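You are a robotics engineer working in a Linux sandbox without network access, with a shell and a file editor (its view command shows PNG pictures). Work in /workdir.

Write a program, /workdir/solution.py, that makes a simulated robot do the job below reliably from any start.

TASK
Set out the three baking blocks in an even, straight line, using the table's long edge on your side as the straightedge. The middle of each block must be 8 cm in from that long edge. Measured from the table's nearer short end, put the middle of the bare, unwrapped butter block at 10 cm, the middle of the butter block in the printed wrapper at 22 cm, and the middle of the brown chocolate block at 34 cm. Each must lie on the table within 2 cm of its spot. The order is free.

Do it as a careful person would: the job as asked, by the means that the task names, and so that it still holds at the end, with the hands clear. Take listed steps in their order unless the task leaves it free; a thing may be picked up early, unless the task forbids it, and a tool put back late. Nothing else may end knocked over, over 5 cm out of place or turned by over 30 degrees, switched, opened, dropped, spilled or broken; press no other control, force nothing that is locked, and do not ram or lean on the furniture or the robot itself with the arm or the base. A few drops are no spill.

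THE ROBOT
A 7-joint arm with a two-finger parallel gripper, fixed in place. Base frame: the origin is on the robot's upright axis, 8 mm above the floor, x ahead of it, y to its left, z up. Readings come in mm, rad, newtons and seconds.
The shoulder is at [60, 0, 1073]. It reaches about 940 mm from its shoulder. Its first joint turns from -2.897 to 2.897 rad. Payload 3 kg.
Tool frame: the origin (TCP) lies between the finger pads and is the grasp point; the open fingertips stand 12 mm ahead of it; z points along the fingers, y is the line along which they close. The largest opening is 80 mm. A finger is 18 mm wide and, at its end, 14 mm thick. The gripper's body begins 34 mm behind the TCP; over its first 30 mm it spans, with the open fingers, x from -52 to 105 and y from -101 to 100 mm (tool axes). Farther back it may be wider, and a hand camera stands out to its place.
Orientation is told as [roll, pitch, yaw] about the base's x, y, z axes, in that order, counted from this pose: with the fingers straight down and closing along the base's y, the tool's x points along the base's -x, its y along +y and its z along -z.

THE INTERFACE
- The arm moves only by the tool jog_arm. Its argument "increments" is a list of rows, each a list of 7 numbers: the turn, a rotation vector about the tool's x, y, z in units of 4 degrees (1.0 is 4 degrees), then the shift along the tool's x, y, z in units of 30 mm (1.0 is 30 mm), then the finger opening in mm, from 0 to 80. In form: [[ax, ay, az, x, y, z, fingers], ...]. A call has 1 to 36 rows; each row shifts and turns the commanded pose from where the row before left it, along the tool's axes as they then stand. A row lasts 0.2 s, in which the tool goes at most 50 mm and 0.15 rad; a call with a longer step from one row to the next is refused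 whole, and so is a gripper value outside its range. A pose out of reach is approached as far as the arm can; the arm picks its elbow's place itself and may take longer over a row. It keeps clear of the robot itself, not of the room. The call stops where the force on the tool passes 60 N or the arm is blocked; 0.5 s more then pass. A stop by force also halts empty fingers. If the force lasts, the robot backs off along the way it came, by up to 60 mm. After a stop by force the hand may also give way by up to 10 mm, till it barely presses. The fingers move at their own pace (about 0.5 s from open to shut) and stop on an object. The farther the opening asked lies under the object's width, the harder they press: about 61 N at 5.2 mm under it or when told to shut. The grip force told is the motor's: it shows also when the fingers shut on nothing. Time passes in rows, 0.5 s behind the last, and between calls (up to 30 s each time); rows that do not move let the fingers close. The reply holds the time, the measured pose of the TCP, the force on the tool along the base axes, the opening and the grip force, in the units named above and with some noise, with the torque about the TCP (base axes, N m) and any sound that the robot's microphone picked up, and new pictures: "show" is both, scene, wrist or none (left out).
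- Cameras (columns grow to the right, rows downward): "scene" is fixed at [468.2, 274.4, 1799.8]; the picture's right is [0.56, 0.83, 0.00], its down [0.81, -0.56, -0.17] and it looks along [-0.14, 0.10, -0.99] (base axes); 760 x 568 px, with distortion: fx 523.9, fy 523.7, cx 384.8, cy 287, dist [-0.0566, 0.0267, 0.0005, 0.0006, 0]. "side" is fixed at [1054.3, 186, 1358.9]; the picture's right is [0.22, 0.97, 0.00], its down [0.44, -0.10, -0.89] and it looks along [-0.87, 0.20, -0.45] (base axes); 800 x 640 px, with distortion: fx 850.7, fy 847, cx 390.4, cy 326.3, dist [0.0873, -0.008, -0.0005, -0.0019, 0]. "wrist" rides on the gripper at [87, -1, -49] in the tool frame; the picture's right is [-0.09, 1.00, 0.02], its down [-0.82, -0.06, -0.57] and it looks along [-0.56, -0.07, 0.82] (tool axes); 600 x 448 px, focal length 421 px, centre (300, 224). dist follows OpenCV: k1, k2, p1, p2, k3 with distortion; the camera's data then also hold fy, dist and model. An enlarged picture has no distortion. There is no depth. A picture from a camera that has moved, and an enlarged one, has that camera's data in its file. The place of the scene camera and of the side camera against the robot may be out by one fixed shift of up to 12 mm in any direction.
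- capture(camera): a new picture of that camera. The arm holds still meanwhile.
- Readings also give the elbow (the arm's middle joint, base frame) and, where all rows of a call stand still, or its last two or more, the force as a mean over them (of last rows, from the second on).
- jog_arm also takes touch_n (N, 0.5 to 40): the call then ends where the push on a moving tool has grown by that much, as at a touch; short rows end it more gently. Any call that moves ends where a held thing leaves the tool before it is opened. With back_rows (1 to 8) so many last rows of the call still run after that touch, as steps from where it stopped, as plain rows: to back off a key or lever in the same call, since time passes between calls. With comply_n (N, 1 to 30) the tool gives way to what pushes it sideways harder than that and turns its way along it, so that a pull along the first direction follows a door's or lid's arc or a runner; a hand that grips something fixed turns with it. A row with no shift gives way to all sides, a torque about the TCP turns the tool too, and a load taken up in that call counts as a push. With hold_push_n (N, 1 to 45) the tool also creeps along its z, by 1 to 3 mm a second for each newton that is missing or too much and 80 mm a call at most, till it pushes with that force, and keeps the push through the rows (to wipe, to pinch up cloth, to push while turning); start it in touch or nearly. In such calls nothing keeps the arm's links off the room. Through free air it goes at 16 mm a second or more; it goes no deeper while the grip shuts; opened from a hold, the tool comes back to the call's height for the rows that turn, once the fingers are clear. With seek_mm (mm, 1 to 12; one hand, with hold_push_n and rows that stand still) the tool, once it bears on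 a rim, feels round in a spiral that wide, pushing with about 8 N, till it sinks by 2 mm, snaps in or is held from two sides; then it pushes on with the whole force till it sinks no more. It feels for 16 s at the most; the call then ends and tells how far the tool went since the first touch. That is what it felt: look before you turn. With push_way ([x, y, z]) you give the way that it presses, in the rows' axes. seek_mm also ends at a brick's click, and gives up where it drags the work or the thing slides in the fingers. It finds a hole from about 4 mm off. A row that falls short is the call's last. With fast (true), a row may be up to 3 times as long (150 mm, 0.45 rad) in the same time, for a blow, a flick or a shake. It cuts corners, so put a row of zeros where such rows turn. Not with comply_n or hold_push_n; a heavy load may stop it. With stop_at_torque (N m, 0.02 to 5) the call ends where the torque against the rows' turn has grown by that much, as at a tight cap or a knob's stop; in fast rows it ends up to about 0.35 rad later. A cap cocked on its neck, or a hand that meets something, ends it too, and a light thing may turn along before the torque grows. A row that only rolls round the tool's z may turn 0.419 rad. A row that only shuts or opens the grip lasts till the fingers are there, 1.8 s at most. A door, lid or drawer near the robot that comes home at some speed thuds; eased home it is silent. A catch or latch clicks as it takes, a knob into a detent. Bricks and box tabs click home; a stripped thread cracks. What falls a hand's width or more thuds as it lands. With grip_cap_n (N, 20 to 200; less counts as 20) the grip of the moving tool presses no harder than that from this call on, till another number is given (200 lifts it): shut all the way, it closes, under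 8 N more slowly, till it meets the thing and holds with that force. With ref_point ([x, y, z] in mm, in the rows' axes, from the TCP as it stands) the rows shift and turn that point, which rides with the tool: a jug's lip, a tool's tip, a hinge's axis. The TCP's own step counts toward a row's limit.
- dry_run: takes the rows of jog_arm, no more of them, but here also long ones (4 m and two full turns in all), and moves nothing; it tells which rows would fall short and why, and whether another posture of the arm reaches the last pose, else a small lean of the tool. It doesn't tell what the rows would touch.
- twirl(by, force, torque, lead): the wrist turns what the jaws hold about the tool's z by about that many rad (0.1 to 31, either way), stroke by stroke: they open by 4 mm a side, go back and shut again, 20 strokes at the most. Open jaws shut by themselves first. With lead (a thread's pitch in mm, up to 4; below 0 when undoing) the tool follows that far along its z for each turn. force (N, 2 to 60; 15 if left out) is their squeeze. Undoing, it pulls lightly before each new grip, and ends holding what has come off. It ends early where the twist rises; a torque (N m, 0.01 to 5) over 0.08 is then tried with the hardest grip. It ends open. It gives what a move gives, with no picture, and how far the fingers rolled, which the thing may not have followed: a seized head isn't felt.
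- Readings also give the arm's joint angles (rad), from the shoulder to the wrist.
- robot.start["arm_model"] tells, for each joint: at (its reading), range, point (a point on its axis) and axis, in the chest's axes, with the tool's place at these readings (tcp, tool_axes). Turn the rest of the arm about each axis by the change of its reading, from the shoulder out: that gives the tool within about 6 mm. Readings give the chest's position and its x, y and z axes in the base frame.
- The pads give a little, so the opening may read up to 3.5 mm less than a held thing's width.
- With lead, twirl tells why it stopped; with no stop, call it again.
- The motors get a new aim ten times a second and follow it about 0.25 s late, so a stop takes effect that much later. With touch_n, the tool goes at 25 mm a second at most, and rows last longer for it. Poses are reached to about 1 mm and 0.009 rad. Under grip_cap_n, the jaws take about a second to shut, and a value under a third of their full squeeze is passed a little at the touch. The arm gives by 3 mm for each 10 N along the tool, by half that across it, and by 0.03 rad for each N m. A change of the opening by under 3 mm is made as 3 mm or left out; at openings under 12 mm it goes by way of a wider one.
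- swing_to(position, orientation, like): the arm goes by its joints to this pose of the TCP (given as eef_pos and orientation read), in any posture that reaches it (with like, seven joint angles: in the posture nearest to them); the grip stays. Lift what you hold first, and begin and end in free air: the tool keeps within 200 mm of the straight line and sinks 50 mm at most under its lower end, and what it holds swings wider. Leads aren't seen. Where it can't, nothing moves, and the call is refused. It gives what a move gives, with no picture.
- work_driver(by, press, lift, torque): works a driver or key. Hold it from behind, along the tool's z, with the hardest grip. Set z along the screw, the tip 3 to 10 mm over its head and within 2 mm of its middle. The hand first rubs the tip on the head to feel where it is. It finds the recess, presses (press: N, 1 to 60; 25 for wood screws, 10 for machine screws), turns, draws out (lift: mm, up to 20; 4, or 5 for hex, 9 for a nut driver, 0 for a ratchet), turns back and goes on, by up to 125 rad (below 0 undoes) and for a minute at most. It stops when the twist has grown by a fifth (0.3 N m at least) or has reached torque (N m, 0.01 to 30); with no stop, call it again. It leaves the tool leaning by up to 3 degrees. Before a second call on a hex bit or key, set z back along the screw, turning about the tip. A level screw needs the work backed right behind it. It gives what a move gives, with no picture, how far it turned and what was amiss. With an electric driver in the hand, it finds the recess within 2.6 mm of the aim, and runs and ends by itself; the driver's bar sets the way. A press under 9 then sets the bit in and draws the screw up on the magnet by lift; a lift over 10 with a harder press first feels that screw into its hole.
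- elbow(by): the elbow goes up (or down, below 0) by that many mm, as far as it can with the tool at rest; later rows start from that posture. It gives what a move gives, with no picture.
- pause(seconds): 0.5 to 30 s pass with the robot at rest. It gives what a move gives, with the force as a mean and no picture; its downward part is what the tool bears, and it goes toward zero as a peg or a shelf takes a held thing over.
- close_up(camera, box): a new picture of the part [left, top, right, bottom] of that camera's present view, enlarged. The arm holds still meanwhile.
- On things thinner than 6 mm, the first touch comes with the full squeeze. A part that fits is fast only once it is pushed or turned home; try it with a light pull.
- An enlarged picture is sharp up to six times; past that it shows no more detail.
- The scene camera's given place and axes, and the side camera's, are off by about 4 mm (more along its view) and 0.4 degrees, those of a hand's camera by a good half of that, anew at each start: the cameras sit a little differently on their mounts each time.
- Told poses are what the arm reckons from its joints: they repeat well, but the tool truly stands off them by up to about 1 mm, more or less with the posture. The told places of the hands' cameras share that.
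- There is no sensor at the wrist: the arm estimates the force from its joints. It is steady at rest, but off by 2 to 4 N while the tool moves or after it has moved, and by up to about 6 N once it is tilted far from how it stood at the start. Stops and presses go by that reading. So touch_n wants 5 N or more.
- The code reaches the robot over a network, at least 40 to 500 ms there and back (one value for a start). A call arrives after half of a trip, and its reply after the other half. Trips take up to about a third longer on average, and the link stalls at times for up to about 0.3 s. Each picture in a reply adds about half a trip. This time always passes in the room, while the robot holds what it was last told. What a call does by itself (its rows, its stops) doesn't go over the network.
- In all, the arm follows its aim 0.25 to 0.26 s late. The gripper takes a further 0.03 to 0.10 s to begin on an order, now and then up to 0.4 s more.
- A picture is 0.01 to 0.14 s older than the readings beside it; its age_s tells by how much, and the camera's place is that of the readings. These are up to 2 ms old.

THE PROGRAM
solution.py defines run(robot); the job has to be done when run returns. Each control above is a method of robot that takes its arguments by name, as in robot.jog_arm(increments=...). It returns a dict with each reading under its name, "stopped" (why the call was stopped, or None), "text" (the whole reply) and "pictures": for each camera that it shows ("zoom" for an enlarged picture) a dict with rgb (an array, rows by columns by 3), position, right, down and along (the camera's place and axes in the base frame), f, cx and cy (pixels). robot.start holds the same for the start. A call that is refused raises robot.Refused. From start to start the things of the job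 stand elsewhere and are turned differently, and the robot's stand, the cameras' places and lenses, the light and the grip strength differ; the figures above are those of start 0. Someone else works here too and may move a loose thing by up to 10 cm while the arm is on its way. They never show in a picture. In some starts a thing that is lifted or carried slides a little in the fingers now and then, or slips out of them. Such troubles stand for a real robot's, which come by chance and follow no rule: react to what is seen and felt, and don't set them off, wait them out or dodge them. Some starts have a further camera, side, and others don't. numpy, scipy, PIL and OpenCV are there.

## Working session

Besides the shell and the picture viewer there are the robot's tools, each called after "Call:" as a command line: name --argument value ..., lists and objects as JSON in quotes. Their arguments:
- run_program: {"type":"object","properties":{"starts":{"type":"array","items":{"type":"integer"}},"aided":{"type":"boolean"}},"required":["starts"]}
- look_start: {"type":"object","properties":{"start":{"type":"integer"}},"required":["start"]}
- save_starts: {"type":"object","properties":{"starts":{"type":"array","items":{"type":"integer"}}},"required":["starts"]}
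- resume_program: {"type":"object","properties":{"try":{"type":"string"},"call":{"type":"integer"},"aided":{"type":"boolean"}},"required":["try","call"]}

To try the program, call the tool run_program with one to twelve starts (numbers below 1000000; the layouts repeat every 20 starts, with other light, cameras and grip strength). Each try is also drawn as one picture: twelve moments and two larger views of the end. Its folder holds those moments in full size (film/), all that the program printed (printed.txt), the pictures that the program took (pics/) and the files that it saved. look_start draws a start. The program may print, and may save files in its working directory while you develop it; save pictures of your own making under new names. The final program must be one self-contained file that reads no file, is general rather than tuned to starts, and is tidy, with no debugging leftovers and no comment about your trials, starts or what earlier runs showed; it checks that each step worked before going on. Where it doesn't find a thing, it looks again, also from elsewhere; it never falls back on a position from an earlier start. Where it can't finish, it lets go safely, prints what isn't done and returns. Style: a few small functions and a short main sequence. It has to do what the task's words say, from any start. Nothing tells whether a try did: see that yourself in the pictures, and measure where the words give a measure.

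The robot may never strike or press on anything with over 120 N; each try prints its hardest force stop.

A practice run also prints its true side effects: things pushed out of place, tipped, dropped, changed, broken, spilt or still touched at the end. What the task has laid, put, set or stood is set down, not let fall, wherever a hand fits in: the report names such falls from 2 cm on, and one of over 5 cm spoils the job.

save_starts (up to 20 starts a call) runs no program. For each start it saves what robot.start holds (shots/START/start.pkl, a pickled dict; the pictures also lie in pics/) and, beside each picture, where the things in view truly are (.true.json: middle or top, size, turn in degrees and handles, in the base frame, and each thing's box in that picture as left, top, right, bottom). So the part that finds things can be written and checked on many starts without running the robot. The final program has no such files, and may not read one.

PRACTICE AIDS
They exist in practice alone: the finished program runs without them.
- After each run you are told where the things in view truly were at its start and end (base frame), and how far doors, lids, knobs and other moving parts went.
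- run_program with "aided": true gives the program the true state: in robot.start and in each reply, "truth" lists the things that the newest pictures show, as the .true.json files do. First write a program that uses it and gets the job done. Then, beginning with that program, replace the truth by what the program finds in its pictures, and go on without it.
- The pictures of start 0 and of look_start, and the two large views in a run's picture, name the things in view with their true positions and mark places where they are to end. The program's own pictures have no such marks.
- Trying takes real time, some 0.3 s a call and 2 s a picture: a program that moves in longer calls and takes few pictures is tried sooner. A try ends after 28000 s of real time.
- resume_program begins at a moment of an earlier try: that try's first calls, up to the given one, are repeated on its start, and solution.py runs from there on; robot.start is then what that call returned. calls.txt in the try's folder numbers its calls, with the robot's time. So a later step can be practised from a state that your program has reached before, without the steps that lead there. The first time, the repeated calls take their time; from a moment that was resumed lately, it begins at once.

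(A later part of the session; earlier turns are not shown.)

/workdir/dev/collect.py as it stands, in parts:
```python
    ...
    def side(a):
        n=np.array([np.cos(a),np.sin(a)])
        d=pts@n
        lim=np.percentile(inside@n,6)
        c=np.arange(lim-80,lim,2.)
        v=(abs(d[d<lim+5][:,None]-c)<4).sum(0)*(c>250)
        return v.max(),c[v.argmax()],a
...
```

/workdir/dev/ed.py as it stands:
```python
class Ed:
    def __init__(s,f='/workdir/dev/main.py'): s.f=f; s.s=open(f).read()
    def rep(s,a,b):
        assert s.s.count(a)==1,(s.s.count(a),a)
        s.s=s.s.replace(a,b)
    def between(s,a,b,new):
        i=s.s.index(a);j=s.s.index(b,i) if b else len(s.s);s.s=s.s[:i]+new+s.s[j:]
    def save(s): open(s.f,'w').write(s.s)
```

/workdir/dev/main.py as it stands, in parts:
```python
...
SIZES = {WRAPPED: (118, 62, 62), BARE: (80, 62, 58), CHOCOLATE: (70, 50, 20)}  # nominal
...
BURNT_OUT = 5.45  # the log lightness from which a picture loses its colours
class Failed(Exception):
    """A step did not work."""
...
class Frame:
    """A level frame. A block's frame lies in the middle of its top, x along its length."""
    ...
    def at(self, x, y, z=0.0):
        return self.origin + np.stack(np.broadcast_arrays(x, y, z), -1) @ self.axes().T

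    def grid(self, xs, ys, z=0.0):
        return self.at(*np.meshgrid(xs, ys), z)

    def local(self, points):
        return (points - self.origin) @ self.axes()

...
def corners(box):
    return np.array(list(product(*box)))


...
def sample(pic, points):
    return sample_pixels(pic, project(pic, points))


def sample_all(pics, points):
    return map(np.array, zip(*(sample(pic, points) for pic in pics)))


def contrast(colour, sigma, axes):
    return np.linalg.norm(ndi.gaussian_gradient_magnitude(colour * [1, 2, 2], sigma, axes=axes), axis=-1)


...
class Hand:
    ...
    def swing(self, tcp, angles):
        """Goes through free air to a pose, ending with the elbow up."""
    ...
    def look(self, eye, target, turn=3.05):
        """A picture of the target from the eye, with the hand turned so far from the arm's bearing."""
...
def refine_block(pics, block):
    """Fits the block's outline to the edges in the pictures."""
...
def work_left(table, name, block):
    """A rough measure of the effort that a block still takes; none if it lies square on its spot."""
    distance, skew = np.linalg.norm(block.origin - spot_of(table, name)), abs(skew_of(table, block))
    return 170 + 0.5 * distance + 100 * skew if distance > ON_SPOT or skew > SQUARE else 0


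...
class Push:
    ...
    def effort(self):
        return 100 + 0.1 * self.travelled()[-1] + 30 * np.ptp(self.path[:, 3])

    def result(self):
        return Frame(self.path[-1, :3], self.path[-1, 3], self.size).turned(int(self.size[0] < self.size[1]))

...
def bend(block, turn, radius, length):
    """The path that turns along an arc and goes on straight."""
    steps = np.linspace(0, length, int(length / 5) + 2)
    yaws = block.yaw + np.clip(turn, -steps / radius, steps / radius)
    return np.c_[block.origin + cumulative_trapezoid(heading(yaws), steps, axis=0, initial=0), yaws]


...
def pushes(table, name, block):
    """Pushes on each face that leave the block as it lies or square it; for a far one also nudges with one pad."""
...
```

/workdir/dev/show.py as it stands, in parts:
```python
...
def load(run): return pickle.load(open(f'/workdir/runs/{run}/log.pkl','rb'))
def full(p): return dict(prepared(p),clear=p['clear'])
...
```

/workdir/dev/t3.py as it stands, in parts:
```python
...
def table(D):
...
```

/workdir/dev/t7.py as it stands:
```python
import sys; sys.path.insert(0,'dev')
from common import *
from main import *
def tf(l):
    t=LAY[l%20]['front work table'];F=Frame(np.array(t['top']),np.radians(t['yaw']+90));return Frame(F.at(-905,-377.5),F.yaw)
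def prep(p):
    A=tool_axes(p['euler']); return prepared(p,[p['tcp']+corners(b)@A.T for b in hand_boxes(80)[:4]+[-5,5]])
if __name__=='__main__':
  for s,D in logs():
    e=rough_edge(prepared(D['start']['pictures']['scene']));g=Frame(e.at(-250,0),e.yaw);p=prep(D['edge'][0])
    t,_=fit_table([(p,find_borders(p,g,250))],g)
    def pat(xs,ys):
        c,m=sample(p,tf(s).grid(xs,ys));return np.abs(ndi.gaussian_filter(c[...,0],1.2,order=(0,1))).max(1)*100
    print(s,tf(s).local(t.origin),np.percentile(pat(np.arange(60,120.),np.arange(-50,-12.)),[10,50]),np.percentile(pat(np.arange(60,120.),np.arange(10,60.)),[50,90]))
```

Call:
run_program --starts '[3008,3004,3007,3002,3006,3015,3018,3019,3030,3032]' --aided true

```text
start 3008: the program ran to its end; ended at 632 s after 301 calls; force stops 0; side effects: none; picture: runs/029_start3008/film.png
truly, at the start (base frame, mm): opened butter block middle [571.0, 315.0, 909.0], turned 14.0 degrees; butter block middle [722.0, 259.0, 911.0], turned -128.0 degrees; chocolate block middle [353.0, 657.0, 890.0], turned -128.0 degrees
truly, at the end (base frame, mm): opened butter block middle [235.0, 590.0, 909.0], turned 52.0 degrees; butter block middle [330.0, 514.0, 911.0], turned -128.0 degrees; chocolate block middle [426.0, 441.0, 890.0], turned -128.0 degrees; steel measuring cup middle [756.0, 434.0, 911.0], turned -53.0 degrees
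All three blocks lie on their spots.

start 3004: the program ran to its end; ended at 582 s after 268 calls; force stops 0; side effects: none; picture: runs/029_start3004/film.png
truly, at the start (base frame, mm): opened butter block middle [489.0, 368.0, 915.0], turned 109.0 degrees; front work table top [1010.0, 356.0, 886.0], turned -128.0 degrees; butter block middle [623.0, 285.0, 917.0], turned -128.0 degrees; chocolate block middle [415.0, 680.0, 896.0], turned -128.0 degrees
truly, at the end (base frame, mm): opened butter block middle [198.0, 616.0, 915.0], turned 142.0 degrees; front work table top [1010.0, 356.0, 886.0], turned -128.0 degrees; butter block middle [292.0, 543.0, 917.0], turned -128.0 degrees; chocolate block middle [388.0, 469.0, 896.0], turned -128.0 degrees; steel measuring cup middle [701.0, 471.0, 916.0], turned 1.0 degrees
Leaving out one view of the corner: a pose is out of reach (it found no way there; nothing moved).
All three blocks lie on their spots.

start 3007: the program ran to its end; ended at 533 s after 266 calls; force stops 0; side effects: none; picture: runs/029_start3007/film.png
truly, at the start (base frame, mm): opened butter block middle [493.0, 272.0, 916.0], turned 179.0 degrees; butter block middle [682.0, 249.0, 918.0], turned -141.0 degrees; chocolate block middle [594.0, 420.0, 897.0], turned -141.0 degrees
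truly, at the end (base frame, mm): opened butter block middle [331.0, 526.0, 916.0], turned -141.0 degrees; butter block middle [407.0, 436.0, 918.0], turned -142.0 degrees; chocolate block middle [482.0, 340.0, 897.0], turned -141.0 degrees; steel measuring cup middle [846.0, 198.0, 918.0], turned -40.0 degrees
Setback: the push on the bare butter met resistance.
Setback: the push on the bare butter met resistance.
All three blocks lie on their spots.

start 3002: the program ran to its end; ended at 649 s after 329 calls; force stops 0; side effects: none; picture: runs/029_start3002/film.png
truly, at the start (base frame, mm): opened butter block middle [684.0, 333.0, 919.0], turned -156.0 degrees; front work table top [1073.0, 120.0, 890.0], turned -137.0 degrees; butter block middle [681.0, 169.0, 921.0], turned -137.0 degrees; chocolate block middle [578.0, 660.0, 900.0], turned -137.0 degrees
truly, at the end (base frame, mm): opened butter block middle [307.0, 500.0, 919.0], turned 133.0 degrees; front work table top [1073.0, 120.0, 890.0], turned -137.0 degrees; butter block middle [392.0, 415.0, 921.0], turned -137.0 degrees; chocolate block middle [473.0, 325.0, 900.0], turned -136.0 degrees; steel measuring cup middle [817.0, 252.0, 921.0], turned -13.0 degrees
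Setback: the bare butter is not where it was.
Setback: the push on the bare butter met resistance.
All three blocks lie on their spots.

start 3006: the program ran to its end; ended at 407 s after 204 calls; force stops 0; side effects: none; picture: runs/029_start3006/film.png
truly, at the start (base frame, mm): opened butter block middle [538.0, 443.0, 912.0], turned -24.0 degrees; butter block middle [627.0, 346.0, 914.0], turned -131.0 degrees; chocolate block middle [418.0, 714.0, 893.0], turned -131.0 degrees
truly, at the end (base frame, mm): opened butter block middle [250.0, 526.0, 912.0], turned -41.0 degrees; butter block middle [339.0, 446.0, 914.0], turned -131.0 degrees; chocolate block middle [429.0, 369.0, 893.0], turned 139.0 degrees; steel measuring cup middle [817.0, 318.0, 914.0], turned -28.0 degrees
All three blocks lie on their spots.

start 3015: the program ran to its end; ended at 563 s after 267 calls; force stops 0; side effects: none; picture: runs/029_start3015/film.png
truly, at the start (base frame, mm): opened butter block middle [563.0, 326.0, 918.0], turned -135.0 degrees; butter block middle [635.0, 229.0, 920.0], turned -138.0 degrees; chocolate block middle [493.0, 695.0, 899.0], turned -138.0 degrees
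truly, at the end (base frame, mm): opened butter block middle [351.0, 527.0, 918.0], turned -139.0 degrees; butter block middle [433.0, 441.0, 920.0], turned -138.0 degrees; chocolate block middle [515.0, 352.0, 899.0], turned -138.0 degrees
Setback: the push on the wrapped butter met resistance.
All three blocks lie on their spots.

start 3018: the program ran to its end; ended at 402 s after 205 calls; force stops 0; side effects: none; picture: runs/029_start3018/film.png
truly, at the start (base frame, mm): opened butter block middle [579.0, 524.0, 918.0], turned -36.0 degrees; front work table top [1025.0, 335.0, 889.0], turned -129.0 degrees; butter block middle [537.0, 306.0, 920.0], turned -129.0 degrees; chocolate block middle [294.0, 777.0, 899.0], turned -129.0 degrees; steel measuring cup middle [757.0, 429.0, 919.0], turned -31.0 degrees
truly, at the end (base frame, mm): opened butter block middle [213.0, 604.0, 918.0], turned -39.0 degrees; front work table top [1025.0, 335.0, 889.0], turned -129.0 degrees; butter block middle [312.0, 535.0, 920.0], turned -128.0 degrees; chocolate block middle [404.0, 457.0, 899.0], turned -128.0 degrees; steel measuring cup middle [757.0, 429.0, 919.0], turned -31.0 degrees
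All three blocks lie on their spots.

start 3019: the program ran to its end; ended at 590 s after 301 calls; force stops 0; side effects: none; picture: runs/029_start3019/film.png
truly, at the start (base frame, mm): opened butter block middle [485.0, 320.0, 912.0], turned 72.0 degrees; front work table top [1055.0, 269.0, 883.0], turned -130.0 degrees; butter block middle [662.0, 224.0, 914.0], turned -130.0 degrees; chocolate block middle [474.0, 701.0, 893.0], turned -130.0 degrees
truly, at the end (base frame, mm): opened butter block middle [248.0, 550.0, 912.0], turned 141.0 degrees; front work table top [1055.0, 269.0, 883.0], turned -130.0 degrees; butter block middle [342.0, 475.0, 914.0], turned -129.0 degrees; chocolate block middle [435.0, 397.0, 893.0], turned -129.0 degrees; steel measuring cup middle [764.0, 383.0, 913.0], turned -64.0 degrees
All three blocks lie on their spots.

start 3030: the program ran to its end; ended at 444 s after 205 calls; force stops 0; side effects: none; picture: runs/029_start3030/film.png
truly, at the start (base frame, mm): opened butter block middle [567.0, -268.0, 912.0], turned 127.0 degrees; butter block middle [592.0, -405.0, 914.0], turned -180.0 degrees; chocolate block middle [763.0, 53.0, 893.0], turned -180.0 degrees
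truly, at the end (base frame, mm): opened butter block middle [594.0, 154.0, 912.0], turned 179.0 degrees; butter block middle [593.0, 34.0, 914.0], turned -180.0 degrees; chocolate block middle [598.0, -88.0, 893.0], turned -180.0 degrees; steel measuring cup middle [781.0, -365.0, 914.0], turned -71.0 degrees
All three blocks lie on their spots.

start 3032: the program ran to its end; ended at 450 s after 206 calls; force stops 0; side effects: none; picture: runs/029_start3032/film.png
truly, at the start (base frame, mm): opened butter block middle [581.0, 206.0, 921.0], turned -5.0 degrees; butter block middle [699.0, 101.0, 923.0], turned -136.0 degrees; chocolate block middle [469.0, 577.0, 902.0], turned -136.0 degrees
truly, at the end (base frame, mm): opened butter block middle [284.0, 497.0, 921.0], turned 45.0 degrees; butter block middle [366.0, 410.0, 923.0], turned -136.0 degrees; chocolate block middle [448.0, 321.0, 902.0], turned -136.0 degrees; steel measuring cup middle [780.0, 277.0, 922.0], turned -31.0 degrees
All three blocks lie on their spots.
```

```bash
cd /workdir; for s in 029_start3007 029_start3002 029_start3015 028_start3010; do echo == $s; grep -v '^    ' runs/$s/debug.txt | grep -v 'LOOK True' | cut -c1-150 | grep -B2 -A1 -E 'STOP jog_arm [0-9]+ 12'; done; grep -h TABLE runs/029_*/debug.txt | grep -v 'TABLE 1'
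```

```text
== 029_start3007
SCENE 10 [0.53, 0.54, 0.6] b [401.3  46.3] -39 [ 0.5 -0.7] c [348.  217.5] 0 [ 0.1 -0.2] w [536.8 179.2] 0 [-0.  -0.6]
MOVE 0.9 bare butter yaw 0 lean 0 [-41.3   0.  -23. ] 44 to [100.  80.] turn 40 len 310
STOP jog_arm 28 12 111.9 [429.6, 418.6, 923.4] [0.3, 0.7, 1.6] 43.9 0.1 stopped in row 9: the force on the tool changed by as much as was asked; the c
SCENE 10 [0.51, 0.67, 0.58] b [203.5  78. ] 3 [ 0.9 -0.4] c [348.5 217. ] 0 [ 0. -1.] w [537.  179.2] 0 [ 0.1 -0.8]
MOVE 0.9 bare butter yaw 0 lean 0 [-41.3   0.  -23. ] 44 to [100.   77.8] turn -3 len 104
STOP jog_arm 22 12 173.1 [406.5, 431.5, 923.0] [0.5, 0.6, 1.6] 43.9 0.0 stopped in row 8: the force on the tool changed by as much as was asked; the c
SCENE 10 [0.59, 0.69, 0.59] b [177.7  78.8] 0 [ 1.4 -0.8] c [348.2 216.7] 0 [-0.3 -0.9] w [536.2 179.5] 0 [-0.1 -0.1]
== 029_start3002
SCENE 10 [0.73, 0.49, 0.3] b [440.1 282.1] -21 [-1.3 -2.6] c [172.  385.5] 0 [ 1.1 -2.6] w [596.7 124. ] -0 [-0.8 -0. ]
MOVE 1.1 bare butter yaw 0 lean 10 [-54.3   0.  -21.6] 26 to [100.  80.] turn -70 len 418
STOP jog_arm 36 12 158.0 [543.1, 373.4, 927.8] [-1.2, 1.6, -0.5] 26.2 0.0 stopped in row 7: the force on the tool changed by as much as was asked; the
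SCENE 10 [0.82, 0.74, 0.37] b [302.2 146.2] 44 [0.2 0.5] c [171.  385.7] -0 [ 0.6 -1.7] w [596.7 124. ] -0 [-0.8 -0. ]
== 029_start3015
SCENE 10 [0.69, 0.77, 0.59] b [100.7  79.5] 0 [0.7 1.2] c [ 72. 295.] 0 [ 0.3 -1.8] w [513.  93.] 0 [1.3 0.7]
MOVE 1.1 wrapped butter yaw 0 lean 0 [-41.3   0.  -23. ] 66 to [220.  80.] turn 0 len 293
STOP jog_arm 36 12 191.9 [624.3, 243.9, 928.7] [1.0, -0.1, 1.1] 66.1 0.1 stopped in row 15: the force on the tool changed by as much as was asked; the
SCENE 10 [0.7, 0.83, 0.47] b [101.5  79.3] -0 [1.  0.5] c [ 73.  294.5] 0 [ 0.6 -2.9] w [450.3  93.3] 2 [0.7 0.6]
== 028_start3010
SCENE 10 [0.74, 0.87, 0.6] b [99.  80.7] -1 [-0.4  0.6] c [201.  246.7] 0 [-1.6  0.4] w [659.8  76. ] 0 [-1.9 -0.2]
MOVE 0.5 wrapped butter yaw 0 lean 0 [-41.3   0.  -23. ] 66 to [220.  76.] turn 0 len 440
STOP jog_arm 36 12 182.6 [590.9, -210.7, 922.6] [-1.5, 0.4, -0.5] 66.0 0.0 stopped in row 14: the force on the tool changed by as much as was asked; t
SCENE 10 [0.77, 0.83, 0.54] b [98.7 81. ] -1 [-0.1  0.8] c [201.  246.8] 0 [-1.5  0.4] w [418.3  81. ] -1 [-0.6  0.3]
MOVE 0.3 wrapped butter yaw 0 lean 0 [-41.3   0.  -23. ] 66 to [220.  81.] turn 1 len 198
STOP jog_arm 36 12 240.9 [595.9, -88.9, 922.7] [-0.3, -0.2, -0.5] 66.0 0.0 stopped in row 26: the force on the tool changed by as much as was asked; t
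SCENE 10 [0.75, 0.81, 0.61] b [99.  80.7] -0 [-0.4  0.6] c [200.7 246.5] 0 [-1.8  0.6] w [298.5  83.5] -0 [-0.9  0.1]
TABLE 5 [180.6 518.1 900. ] 313.31 [-1.2  2.6  2.2]
TABLE 4 [ 68.7 615.2 900. ] 321.99 [ 3.5 -0.8 -2.2]
TABLE 5 [120.  530.3 900. ] 318.87 [1.4 0.6 0.5]
TABLE 5 [207.  555.9 900. ] 308.61 [-0.7  0.5 -3.5]
TABLE 5 [107.6 587.  900. ] 321.98 [ 1.9 -1.9  1.5]
TABLE 5 [225.3 550.5 900. ] 311.75 [ 1.   1.6 -0.7]
TABLE 5 [ 86.2 604.6 900. ] 321.62 [ 1.   3.3 -0.3]
TABLE 5 [119.4 551.9 900. ] 320.83 [2.3 1.2 0.1]
TABLE 5 [515. 254. 900.] 270.41 [0.3 1.7 1. ]
TABLE 5 [153.1 509.4 900. ] 313.91 [ 1.  -0.2 -2.1]
```

```bash
cd /workdir; python3 -m pyflakes dev/main.py 2>&1 | head; awk 'length>120{print FILENAME":"NR": "length}' dev/main.py; wc -l dev/main.py; sed -n '/^@cache$/,$p' dev/main.py | sed -n '1,330p'
```

```text
python3.13: No module named pyflakes
dev/main.py:389: 121
dev/main.py:417: 123
dev/main.py:426: 122
dev/main.py:627: 121
dev/main.py:654: 122
812 dev/main.py
@cache
def spot_of(table, name):
    return table.at(FROM_END[name], FROM_EDGE, SIZES[name][2])


def skew_of(table, block):
    return signed(block.yaw - table.yaw, np.pi / 2)


def work_left(table, name, block):
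    """A rough measure of the effort that a block still takes; none if it lies square on its spot."""
    distance, skew = np.linalg.norm(block.origin - spot_of(table, name)), abs(skew_of(table, block))
    return 170 + 0.5 * distance + 100 * skew if distance > ON_SPOT or skew > SQUARE else 0


@dataclass
class Scene:
    table: Frame
    blocks: dict
    clutter: np.ndarray

    def misplaced(self):
        """The work left for each block that has some."""
        return {name: work for name, block in self.blocks.items() if (work := work_left(self.table, name, block))}

    def obstacles(self, name):
        return np.vstack([self.clutter] + [self.blocks[other].top_points() for other in self.blocks if other != name])

    def layout(self):
        """A key that scenes share if their blocks lie nearly alike."""
        places = [(*block.origin[:2] // 4, signed(block.yaw, np.pi) // 0.1) for block in self.blocks.values()]
        return *places, *self.misplaced()


def read_scene(pics, table):
    xs, ys = np.arange(-40, 900, 2.0), np.arange(-60, 530, 2.0)
    colours, seen = sample_all(pics, table.grid(np.arange(20, 600, 10), np.arange(40, 240, 10)))
    steel = np.median(colours[seen], axis=0)
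    orders = (WRAPPED, BARE, CHOCOLATE), (BARE, WRAPPED, CHOCOLATE)
    _, blocks = max((find_blocks(order, pics, steel, table, xs, ys) for order in orders), key=lambda found: found[0])
    if missing := SIZES.keys() - blocks.keys():
        raise Failed(f"no {' and no '.join(missing)} is seen")
    return Scene(table, blocks, find_clutter(pics, table, xs, ys, blocks.values()))


def survey(hand, table, shift):
    """Looks over the table from many places, all shifted so far along and into it."""
    looks = [((70, 70), (170, 100)), ((20, 170), (100, 290)), ((130, 210), (230, 260)), ((230, 0), (250, 240)),
             ((300, 140), (220, 110)), ((390, 240), (330, 240)), ((410, 110), (400, 50)), ((460, 30), (520, 200)),
             ((530, 180), (560, 180)), ((660, 90), (620, 150))]
    pics = []
    for eye, target in np.add(looks, shift):
        try:
            pics.append(hand.look(table.at(*eye, 490), table.at(*target)))
        except Failed as trouble:
            print(f"Leaving out one view of the table: {trouble}.")
    if len(pics) < 6:
        raise Failed("too few views show the table")
    return read_scene(pics, table)


# ---------------------------------------------------------------- planning

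@dataclass
class Stance:
    """How the hand stands at a block that it pushes along the block's x."""
    yaw: float
    lean: float  # about the line along which the fingers close; it lengthens the reach
    tcp: tuple  # in the block's frame
    opening: float
    cost: float

    def axes(self):
        return tool_axes((0, self.lean, self.yaw))

    def lowest_of_body(self):
        return self.tcp[2] + min((corners(box) @ self.axes()[2]).min() for box in BODY_BOXES)

    def poses(self, path):
        """The TCP's places and angles while the block follows the path."""
        return (path[:, :3] + Rotation.from_euler("z", path[:, 3:]).apply(self.tcp),
                np.stack(np.broadcast_arrays(0, self.lean, path[:, 3] + self.yaw), -1))


@dataclass
class Push:
    name: str
    size: tuple  # of the block, with x the way that it is pushed
    path: np.ndarray  # rows of x, y, z and yaw of the block's frame
    stances: list

    def travelled(self):
        return np.r_[0, np.linalg.norm(np.diff(self.path[:, :2], axis=0), axis=1).cumsum()]

    def way_in(self, stance):
        """The TCP's places before the push: high over the block, close over it, over the run-up and at its start."""
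        (tcp,), (angles,) = stance.poses(self.path[:1])
        top, down, start = self.path[0, :3], tool_axes(angles)[:, 2], tcp - RUN_UP * heading(self.path[0, 3])
        level = top[2] - self.size[2] + HOVER
        high = on_level(top, down, level + 120) - 40 * heading(bearing(top))
        return np.array([high, on_level(top, down, level), on_level(start, down, top[2] + 32), start])

    def effort(self):
        return 100 + 0.1 * self.travelled()[-1] + 30 * np.ptp(self.path[:, 3])

    def result(self):
        return Frame(self.path[-1, :3], self.path[-1, 3], self.size).turned(int(self.size[0] < self.size[1]))

    def outcome(self, scene):
        return replace(scene, blocks={**scene.blocks, self.name: self.result()})


def spread(size):
    """The opening with which both fingers bear on the block's rear face."""
    return min(size[1] - 36, 66)


@cache
def stances(size, pad_at=None):
    """Stances, the plainest first, that push with both fingers' sides, or with one pad so far off the middle."""
    found = []
    for way, lean, bite in product((1, -1), np.radians([0, 10, 20, 29, 37, 45]), (35, 25, 15, 9)):
        depth, cost = bite - FINGERTIP * np.cos(lean) - 9 * np.sin(lean), 40 * lean + min(size[2] - 5, 35) - bite
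        behind = size[0] / 2 + FINGER_SIDE / np.cos(lean) + depth * np.tan(lean)
        if bite > size[2] - 5:
            continue
        if pad_at is None:
            found.append(Stance(np.arccos(way), way * lean, (-behind, 0, -depth), spread(size), cost))
        else:
            found.append(Stance(np.arcsin(way), lean, ((OPEN - size[0]) / 2, pad_at, -depth), OPEN, cost + 30))
    return sorted((stance for stance in found if stance.lowest_of_body() > -size[2]), key=lambda stance: stance.cost)


def bend(block, turn, radius, length):
    """The path that turns along an arc and goes on straight."""
    steps = np.linspace(0, length, int(length / 5) + 2)
    yaws = block.yaw + np.clip(turn, -steps / radius, steps / radius)
    return np.c_[block.origin + cumulative_trapezoid(heading(yaws), steps, axis=0, initial=0), yaws]


def paths(block, turn, spot):
    """Paths with this turn: some way on, abreast of the spot, past it, and right onto it if the block can follow."""
    radius = 0.3 * (block.size[0] ** 2 + block.size[1] ** 2) / (spread(block.size) / 2 + 14)
    bent = bend(block, turn, radius, arc := abs(turn) * radius)[-1]
    abreast = arc + (spot - bent[:3]) @ heading(bent[3])
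    yield from (bend(block, turn, radius, length) for length in (45, max(110, arc), abreast, abreast + 45) if length > 2)
    chord = np.linalg.norm(spot - block.origin)
    spline = CubicHermiteSpline([0, 1], [block.origin, spot], chord * heading(block.yaw + np.array([0, turn])))
    parts = np.linspace(0, 1, int(chord / 5) + 4)
    yaws = np.unwrap(np.arctan2(*spline(parts, 1).T[1::-1]))
    if (radius * np.abs(np.diff(yaws)) < np.linalg.norm(np.diff(spline(parts), axis=0), axis=1)).all():
        yield np.c_[spline(parts), yaws]


def pushes(table, name, block):
    """Pushes on each face that leave the block as it lies or square it; for a far one also nudges with one pad."""
    skew, spot = skew_of(table, block), spot_of(table, name)
    quarter = np.copysign(np.pi / 2, skew)
    for face in map(block.turned, range(4)):
        for turn in -skew, quarter - skew, 0 if abs(skew) > 0.1 else -quarter - skew:
            yield from (Push(name, face.size, path, stances(face.size)) for path in paths(face, turn, spot))
        if np.linalg.norm(face.origin - SHOULDER) > 780 and face.size[0] < OPEN - 2 * RUN_UP:
            for pad_at, length in product((-22, -12, 12, 22), (45, 90)):
                radius = (face.size[0] ** 2 + face.size[1] ** 2) / abs(4 * pad_at)
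                path = bend(face, -np.copysign(np.pi, pad_at), radius, length)
                yield Push(name, face.size, path, stances(face.size, pad_at))


@lru_cache(maxsize=300)
def rated_pushes(table, name, block):
    """Each push with its effort less the work that it gets done."""
    before = work_left(table, name, block)
    return [(push.effort() + work_left(table, name, push.result()) - before, push) for push in pushes(table, name, block)]


def block_crowding(scene, push, passing):
    """The cost of the block's passing near things; infinite if it may drift into them or to the table's edge."""
    drift = 0.06 * push.travelled() - 2
    inside = scene.table.local(push.path[:, :3])[:, :2].min(1)
    room = Frame(np.zeros(3), 0, push.size).outside(passing).min(1, initial=np.inf) - drift.clip(max=10)
    if room.min() < 0 or (inside < (inside[0] + drift).clip(max=55)).any():
        return np.inf
    return 3 * max(12 - room.min(), 0)


def hand_crowding(stance, parts, points):
    """The cost of parts of the hand passing near points in the block's frame; infinite if they may meet."""
    points = (points - stance.tcp) @ stance.axes()
    low, high = np.moveaxis(parts, -1, 0)[:, :, None]
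    room = np.linalg.norm(np.maximum(low - points, points - high).clip(0), axis=-1).min(1, initial=np.inf)
    return np.inf if room.min() < 2 else (np.maximum(9 - room, 0) ** 2).sum()


def best_stance(scene, push, mishaps):
    """The stance that suits the push best, away from places where the hand failed before: (cost, stance)."""
    points = scene.obstacles(push.name)
    points = points[KDTree(push.path[:, :2]).query(points[:, :2])[0] < 190]
    passing = (points - push.path[:, None, :3]) @ Rotation.from_euler("z", push.path[:, 3:]).as_matrix()
    base, best = block_crowding(scene, push, passing), (np.inf, None)
    if base == np.inf:
        return best
    points = np.vstack([*passing, passing[0] + [RUN_UP, 0, 0]])
    points = thinned(points[(points[:, 2] > -44) & (np.hypot(*points.T[:2]) < 190)])
    with_top = np.vstack([points, Frame(np.zeros(3), 0, push.size).top_points()])
    for stance in push.stances:
        if base + stance.cost >= best[0]:
            break
        tcps, angles = stance.poses(push.path)
        if reachable(tcps, angles) and reachable(push.way_in(stance), angles[:1]):
            repeats = sum(np.linalg.norm(tcps[0] - place) < 10 for place in mishaps)
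            crowding = (hand_crowding(stance, finger_boxes(stance.opening), points)
                        + hand_crowding(stance, BODY_BOXES, with_top))
            best = min(best, (base + stance.cost + crowding + 60 * repeats, stance), key=lambda option: option[0])
    return best


def outcomes(start, mishaps):
    """Scenes that series of pushes lead to, the most promising first, each with its first push and stance."""
    queue, ticket, known = [(0, 0, start, None, None)], count(1), set()
    while queue:
        rating, _, scene, unchecked, first = heappop(queue)
        after = unchecked.outcome(scene) if unchecked else scene
        if after.layout() in known:
            continue
        if unchecked:
            cost, stance = best_stance(scene, unchecked, mishaps)
            if stance:
                heappush(queue, (rating + cost, next(ticket), after, None, first or (unchecked, stance)))
            continue
        known.add(scene.layout())
        yield scene, first
        for name, block in scene.blocks.items():
            for change, push in rated_pushes(scene.table, name, block):
                heappush(queue, (rating + change, next(ticket), scene, push, first))


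def next_push(start, mishaps):
    """The push and stance that begin a cheap way to get all blocks onto their spots, or else the nearest to it."""
    least, best = np.inf, None
    for scene, first in islice(outcomes(start, mishaps), 1500):
        if (work := sum(scene.misplaced().values())) < least:
            least, best = work, first
        if not work:
            break
    if not best:
        raise Failed("the hand has no room to push the blocks")
    return best


# ---------------------------------------------------------------- moving a block

def outline_shows(pic, block):
    """Whether the picture has sharp edges along most of where the block's outline should be."""
    outline, sharp = cv2.convexHull(project(pic, block.solid(margin=-1)))[:, 0], []
    for start, end in zip(outline, np.roll(outline, -1, axis=0)):
        length = np.linalg.norm(end - start)
        across = np.outer(np.arange(-14, 15), (end - start)[::-1] * [1, -1] / length)
        colour, seen = sample_pixels(pic, np.float32(np.linspace(start, end, int(length / 4) + 2)[:, None] + across))
        change = contrast(ndi.uniform_filter1d(colour, 3, axis=0), 1, (1,))
        telling = seen.all(1) & (colour[..., 0].min(1) < BURNT_OUT)
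        sharp.extend((change.max(1) - np.median(change, axis=1) > 0.018)[telling])
    return sum(sharp) > 0.75 * len(sharp)


def come_down(hand, scene, push, stance):
    """Looks at the block from close by, then feels its way down to just short of where the push begins."""
    _, (angles,) = stance.poses(push.path[:1])
    high, close, over_start, start = push.way_in(stance)
    hand.swing(high, angles)
    hand.move((high + close) / 2)
    hand.move(close, touch_n=BUMP_N)
    if not outline_shows(hand.picture(), scene.blocks[push.name]):
        raise Failed(f"the {push.name} is not where it was")
    hand.set_fingers(stance.opening)
    hand.move(over_start, touch_n=BUMP_N)
    if hand.feel_toward(start, step=3) is not None:
        raise Failed(f"the fingers met something on their way down to the {push.name}")
    hand.check_at(start)


def draw_clear(hand):
    hand.jog(hand.tcp - 70 * hand.axes[:, 2], step=15)
    hand.jog(hand.tcp + [0, 0, 90] - 40 * heading(bearing(hand.tcp)))
    hand.set_fingers(OPEN)


def slide(hand, scene, push, stance):
    """Pushes a block along its path; the hand ends clear whatever happens."""
    tcps, angles = stance.poses(push.path)
    try:
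        come_down(hand, scene, push, stance)
        hand.follow(tcps, tool_axes(angles), touch_n=BUMP_N)
        stopped = hand.state["stopped"]
        hand.jog(hand.tcp - 5 * heading(hand.state["orientation"][2] - stance.yaw))
    finally:
        draw_clear(hand)
    if stopped:
        raise Failed(f"the push on the {push.name} met resistance")


def set_out(hand, table):
    """Surveys and pushes by turns. Returns the blocks that were last seen off their spots."""
    left, mishaps, setbacks, shifts = list(SIZES), [], 0, [(0, 0), (40, -35), (-35, 10)]
    for rounds_left in reversed(range(MAX_ROUNDS)):
        push = None
        try:
            scene = survey(hand, table, shifts[0])
            if not (left := list(scene.misplaced())) or not rounds_left:
                break
            push, stance = next_push(scene, mishaps)
            slide(hand, scene, push, stance)
            setbacks = 0
        except Failed as trouble:
            print(f"Setback: {trouble}.")
            if (setbacks := setbacks + 1) > MAX_SETBACKS:
                break
            shifts.append(shifts.pop(0))
            if push:
                mishaps.append(stance.poses(push.path)[0][0])
    return left


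def run(robot):
    hand = Hand(robot)
    try:
        table = feel_top(hand, find_corner(hand))
        left = set_out(hand, table)
    except (Failed, robot.Refused) as trouble:
        print(f"The blocks are not set out: {trouble}.")
    else:
```

```bash
cd /workdir; export OMP_NUM_THREADS=1; python3 - <<'E'
import sys,json,glob; sys.path.insert(0,'dev')
from show import *
from PIL import Image
print('most sharp points',max(len(x[4]) for f in glob.glob('dev/raw/*.pkl') for x in pickle.load(open(f,'rb'))))
D=pickle.load(open('dev/corners.pkl','rb')); R=[]
for r,(T,F,P) in D.items():
    f=sorted(glob.glob(f'runs/{r}/pics/*_wrist.png'))[7]
    j=json.load(open(f[:-3]+'json')); p={k:(np.array(v) if isinstance(v,list) else v) for k,v in j.items()}; p['rgb']=np.array(Image.open(f).convert('RGB'))
    pts=F.grid(np.arange(0,320,2.),np.arange(0,260,2.)); c,seen=sample(full(dict(p,clear=P[0]['clear'])),pts); k=contrast(c,.8,(0,1))
    room=2*ndi.distance_transform_edt(np.pad(seen&(k<.07),1))[1:-1,1:-1]
    R.append((round(room.max()),round(float(k[room>15].max()),3),round(float(np.median(k)),3),r[9:],F.local(pts.reshape(-1,3)[room.argmax()])[:2].round().tolist()))
print(*sorted(R)[:8],sep='\n'); print(*sorted(R,key=lambda x:-x[2])[:4],sep='\n')
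E
python3 - <<'E'
import ast,collections,re
s=open('/workdir/dev/main.py').read(); t=ast.parse(s)
names=[n.name for n in ast.walk(t) if isinstance(n,(ast.FunctionDef,ast.ClassDef))]+[a.asname or a.name for n in ast.walk(t) if isinstance(n,(ast.Import,ast.ImportFrom)) for a in n.names]+re.findall(r'\b[A-Z_]{4,}\b',s)
print('unused:',{n for n in names if len(re.findall(rf'\b{n}\b',s))<2})
E
```

```text
most sharp points 5161
(80, 0.041, 0.012, '8', [88.0, 96.0])
(86, 0.03, 0.008, '3008', [234.0, 106.0])
(103, 0.026, 0.008, '13', [110.0, 118.0])
(105, 0.042, 0.012, '14', [104.0, 118.0])
(106, 0.04, 0.007, '3010', [110.0, 120.0])
(108, 0.031, 0.008, '10', [112.0, 120.0])
(108, 0.034, 0.006, '1', [212.0, 130.0])
(108, 0.039, 0.013, '3001', [212.0, 128.0])
(113, 0.034, 0.013, '12', [118.0, 126.0])
(122, 0.035, 0.013, '16', [130.0, 136.0])
(108, 0.039, 0.013, '3001', [212.0, 128.0])
(80, 0.041, 0.012, '8', [88.0, 96.0])
unused: {'INTER_LINEAR', 'INTER_NEAREST', 'BORDER_REPLICATE', '__init__'}
```

```bash
cd /workdir; export OMP_NUM_THREADS=1; cp dev/main.py dev/main_v5.py; python3 - <<'E'
import sys; sys.path.insert(0,'dev')
from ed import Ed
e=Ed()
e.between('def feel_top(','    hand.swing(place +','''def find_bare_place(hand, table):
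    """The place near the corner that lies farthest from anything on the table."""
    points = table.grid(np.arange(0, 320, 2.0), np.arange(0, 260, 2.0))
    for eye in (130, 40), (260, 80), (40, 120):
        colour, seen = sample(hand.look(table.at(*eye, 440), table.at(150, 130)), points)
        even = np.pad(seen & (contrast(colour, 0.8, (0, 1)) < 0.07), 1)
        room = 2 * ndi.distance_transform_edt(even)[1:-1, 1:-1]
        if room.max() >= 60:
            return points.reshape(-1, 3)[room.argmax()]
    raise Failed("the table has no bare place to touch")


def feel_top(hand, table):
    """The table's frame at the height of its top, felt by a light touch."""
    place = find_bare_place(hand, table)
''')
e.rep('''    buttery = np.interp(np.maximum(yellow, yellow + red), (0.02, 0.1), (0.5, 1)) * np.interp(light, (0.15, 0.45), (0, 1))
    return np.maximum(buttery, np.interp(colour[..., 0] - BURNT_OUT, (0, 0.1), (0, 0.85)))''','''    yellowish = np.interp(np.maximum(yellow, yellow + red), (0.02, 0.1), (0.5, 1))
    white = np.interp(colour[..., 0] - BURNT_OUT, (0, 0.1), (0, 0.85))
    return np.maximum(yellowish * np.interp(light, (0.15, 0.45), (0, 1)), white)''')
e.rep('''            blocks[name] = refine_block(pics, Frame(points[row, column], table.yaw + table.way * turns[turn], SIZES[name]))''','''            rough = Frame(points[row, column], table.yaw + table.way * turns[turn], SIZES[name])
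            blocks[name] = refine_block(pics, rough)''')
e.rep('''        colours, seen = sample_all(pics, side.grid(side.size[0] / 2 + steps, side.size[1] * np.linspace(-0.42, 0.42, 40)))''','''        strip = side.grid(side.size[0] / 2 + steps, side.size[1] * np.linspace(-0.42, 0.42, 40))
        colours, seen = sample_all(pics, strip)''')
e.rep('''    yield from (bend(block, turn, radius, length) for length in (45, max(110, arc), abreast, abreast + 45) if length > 2)''','''    lengths = 45, max(110, arc), abreast, abreast + 45
    yield from (bend(block, turn, radius, length) for length in lengths if length > 2)''')
e.rep('''    return [(push.effort() + work_left(table, name, push.result()) - before, push) for push in pushes(table, name, block)]''','''    return [(push.effort() + work_left(table, name, push.result()) - before, push)
            for push in pushes(table, name, block)]''')
e.rep('''    def result(self):
''','''    def result(self):
        """The block at the path's end, with x along its length again."""
''')
e.rep('''raise Failed(f"the push on the {push.name} met resistance")''','''raise Failed(f"the push on the {push.name} was stopped early")''')
e.save()
E
awk 'length>120{print NR": "length}' dev/main.py; cp dev/main.py solution.py; python3 -c "import solution"; grep -n -i -E 'truth|debug|open\(|pickle|layout [0-9]|start [0-9]' solution.py; python3 dev/sim.py | cut -d' ' -f1-2 | tr '\n' ' '; rm -rf debug.txt __pycache__; md5sum solution.py
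```

```text
L0 ok L1 ok L2 ok L3 ok L4 ok L5 ok L6 ok L7 ok L8 ok L9 ok L10 ok L11 ok L13 ok L15 ok L17 ok L18 ok L19 ok a3147b41df9345049bf59bb1ab16f320  solution.py
```

Call:
run_program --starts '[5000,5001,5002,5003,5004,5005,5006,5007,5008,5009]'

```text
start 5000: the program ran to its end; ended at 411 s after 202 calls; force stops 0; side effects: none; picture: runs/030_start5000/film.png
truly, at the start (base frame, mm): opened butter block middle [384.0, 411.0, 911.0], turned 103.0 degrees; front work table top [1041.0, 190.0, 882.0], turned -137.0 degrees; butter block middle [616.0, 286.0, 913.0], turned -137.0 degrees; chocolate block middle [481.0, 554.0, 892.0], turned -137.0 degrees
truly, at the end (base frame, mm): opened butter block middle [274.0, 575.0, 911.0], turned 132.0 degrees; front work table top [1041.0, 190.0, 882.0], turned -137.0 degrees; butter block middle [362.0, 492.0, 913.0], turned -137.0 degrees; chocolate block middle [443.0, 403.0, 892.0], turned 133.0 degrees; steel measuring cup middle [778.0, 280.0, 912.0], turned -62.0 degrees
All three blocks lie on their spots.

start 5001: the program ran to its end; ended at 871 s after 490 calls; force stops 0; side effects: none; picture: runs/030_start5001/film.png
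truly, at the start (base frame, mm): opened butter block middle [558.0, 470.0, 924.0], turned -150.0 degrees; butter block middle [593.0, 338.0, 926.0], turned -132.0 degrees; chocolate block middle [339.0, 695.0, 905.0], turned -132.0 degrees
truly, at the end (base frame, mm): opened butter block middle [212.0, 579.0, 924.0], turned -133.0 degrees; butter block middle [309.0, 505.0, 926.0], turned -132.0 degrees; chocolate block middle [389.0, 428.0, 905.0], turned 138.0 degrees; steel measuring cup middle [803.0, 329.0, 926.0], turned -14.0 degrees
Setback: the wrapped butter is not where it was.
Setback: the push on the wrapped butter was stopped early.
Setback: the push on the wrapped butter was stopped early.
Setback: the push on the wrapped butter was stopped early.
Setback: the push on the wrapped butter was stopped early.
Setback: the push on the wrapped butter was stopped early.
Setback: the push on the wrapped butter was stopped early.
Setback: the push on the wrapped butter was stopped early.
Setback: the push on the wrapped butter was stopped early.
Setback: the push on the wrapped butter was stopped early.
All three blocks lie on their spots.

start 5002: the program ran to its end; ended at 645 s after 329 calls; force stops 0; side effects: none; picture: runs/030_start5002/film.png
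truly, at the start (base frame, mm): opened butter block middle [684.0, 333.0, 919.0], turned -156.0 degrees; butter block middle [681.0, 169.0, 921.0], turned -137.0 degrees; chocolate block middle [578.0, 660.0, 900.0], turned -137.0 degrees
truly, at the end (base frame, mm): opened butter block middle [310.0, 499.0, 919.0], turned 134.0 degrees; butter block middle [390.0, 412.0, 921.0], turned -137.0 degrees; chocolate block middle [477.0, 325.0, 900.0], turned -137.0 degrees; steel measuring cup middle [817.0, 252.0, 921.0], turned -13.0 degrees
Setback: the wrapped butter is not where it was.
All three blocks lie on their spots.

start 5003: the program ran to its end; ended at 364 s after 171 calls; force stops 0; side effects: none; picture: runs/030_start5003/film.png
truly, at the start (base frame, mm): opened butter block middle [514.0, 368.0, 918.0], turned 103.0 degrees; front work table top [1052.0, 287.0, 890.0], turned -129.0 degrees; butter block middle [609.0, 327.0, 920.0], turned -129.0 degrees; chocolate block middle [529.0, 600.0, 899.0], turned -129.0 degrees
truly, at the end (base frame, mm): opened butter block middle [239.0, 557.0, 918.0], turned 51.0 degrees; front work table top [1052.0, 287.0, 890.0], turned -129.0 degrees; butter block middle [337.0, 488.0, 920.0], turned -129.0 degrees; chocolate block middle [431.0, 412.0, 899.0], turned 141.0 degrees; steel measuring cup middle [782.0, 412.0, 920.0], turned -23.0 degrees
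All three blocks lie on their spots.

start 5004: the program ran to its end; ended at 518 s after 236 calls; force stops 0; side effects: none; picture: runs/030_start5004/film.png
truly, at the start (base frame, mm): opened butter block middle [489.0, 368.0, 915.0], turned 109.0 degrees; front work table top [1010.0, 356.0, 886.0], turned -128.0 degrees; butter block middle [623.0, 285.0, 917.0], turned -128.0 degrees; chocolate block middle [415.0, 680.0, 896.0], turned -128.0 degrees
truly, at the end (base frame, mm): opened butter block middle [193.0, 611.0, 915.0], turned 140.0 degrees; front work table top [1010.0, 356.0, 886.0], turned -128.0 degrees; butter block middle [291.0, 543.0, 917.0], turned -128.0 degrees; chocolate block middle [387.0, 469.0, 896.0], turned -128.0 degrees; steel measuring cup middle [701.0, 471.0, 916.0], turned 1.0 degrees
Leaving out one view of the corner: a pose is out of reach (it found no way there; nothing moved).
All three blocks lie on their spots.

start 5005: the program ran to its end; ended at 621 s after 296 calls; force stops 0; side effects: none; picture: runs/030_start5005/film.png
truly, at the start (base frame, mm): opened butter block middle [562.0, 416.0, 914.0], turned -113.0 degrees; butter block middle [522.0, 246.0, 916.0], turned -132.0 degrees; chocolate block middle [320.0, 724.0, 895.0], turned -132.0 degrees
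truly, at the end (base frame, mm): opened butter block middle [208.0, 552.0, 914.0], turned -133.0 degrees; butter block middle [295.0, 475.0, 916.0], turned -42.0 degrees; chocolate block middle [384.0, 398.0, 895.0], turned -132.0 degrees
Setback: the bare butter is not where it was.
All three blocks lie on their spots.

start 5006: the program ran to its end; ended at 596 s after 308 calls; force stops 0; side effects: none; picture: runs/030_start5006/film.png
truly, at the start (base frame, mm): opened butter block middle [538.0, 443.0, 912.0], turned -24.0 degrees; front work table top [1050.0, 228.0, 883.0], turned -131.0 degrees; butter block middle [627.0, 346.0, 914.0], turned -131.0 degrees; chocolate block middle [418.0, 713.0, 893.0], turned -131.0 degrees
truly, at the end (base frame, mm): opened butter block middle [311.0, 492.0, 912.0], turned -18.0 degrees; front work table top [1050.0, 228.0, 883.0], turned -131.0 degrees; butter block middle [627.0, 346.0, 914.0], turned -131.0 degrees; chocolate block middle [418.0, 713.0, 893.0], turned -131.0 degrees
Setback: the push on the bare butter was stopped early.
Setback: the push on the bare butter was stopped early.
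Setback: the push on the bare butter was stopped early.
Setback: the push on the bare butter was stopped early.
Setback: the push on the bare butter was stopped early.
Setback: the push on the bare butter was stopped early.
Setback: the push on the bare butter was stopped early.
Setback: the push on the bare butter was stopped early.
Setback: the push on the bare butter was stopped early.
Not seen square on its spot: wrapped butter, bare butter, chocolate.

start 5007: the program ran to its end; ended at 443 s after 234 calls; force stops 0; side effects: none; picture: runs/030_start5007/film.png
truly, at the start (base frame, mm): opened butter block middle [493.0, 272.0, 916.0], turned 179.0 degrees; butter block middle [682.0, 249.0, 918.0], turned -141.0 degrees; chocolate block middle [594.0, 420.0, 897.0], turned -141.0 degrees
truly, at the end (base frame, mm): opened butter block middle [332.0, 527.0, 916.0], turned -142.0 degrees; butter block middle [405.0, 434.0, 918.0], turned -142.0 degrees; chocolate block middle [484.0, 333.0, 897.0], turned -142.0 degrees; steel measuring cup middle [846.0, 198.0, 918.0], turned -40.0 degrees
All three blocks lie on their spots.

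start 5008: the program ran to its end; ended at 587 s after 269 calls; force stops 0; side effects: none; picture: runs/030_start5008/film.png
truly, at the start (base frame, mm): opened butter block middle [571.0, 315.0, 909.0], turned 14.0 degrees; front work table top [1049.0, 329.0, 881.0], turned -128.0 degrees; butter block middle [722.0, 259.0, 911.0], turned -128.0 degrees; chocolate block middle [353.0, 657.0, 890.0], turned -128.0 degrees
truly, at the end (base frame, mm): opened butter block middle [232.0, 584.0, 909.0], turned 51.0 degrees; front work table top [1049.0, 329.0, 881.0], turned -128.0 degrees; butter block middle [330.0, 516.0, 911.0], turned -128.0 degrees; chocolate block middle [427.0, 443.0, 890.0], turned -128.0 degrees; steel measuring cup middle [756.0, 434.0, 911.0], turned -53.0 degrees
All three blocks lie on their spots.

start 5009: the program ran to its end; ended at 582 s after 268 calls; force stops 0; side effects: none; picture: runs/030_start5009/film.png
truly, at the start (base frame, mm): opened butter block middle [607.0, 492.0, 919.0], turned -83.0 degrees; butter block middle [505.0, 293.0, 921.0], turned -134.0 degrees; chocolate block middle [451.0, 783.0, 900.0], turned -134.0 degrees
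truly, at the end (base frame, mm): opened butter block middle [283.0, 560.0, 919.0], turned -133.0 degrees; butter block middle [370.0, 478.0, 921.0], turned -134.0 degrees; chocolate block middle [459.0, 395.0, 900.0], turned 136.0 degrees; steel measuring cup middle [797.0, 335.0, 921.0], turned -12.0 degrees
All three blocks lie on their spots.
```

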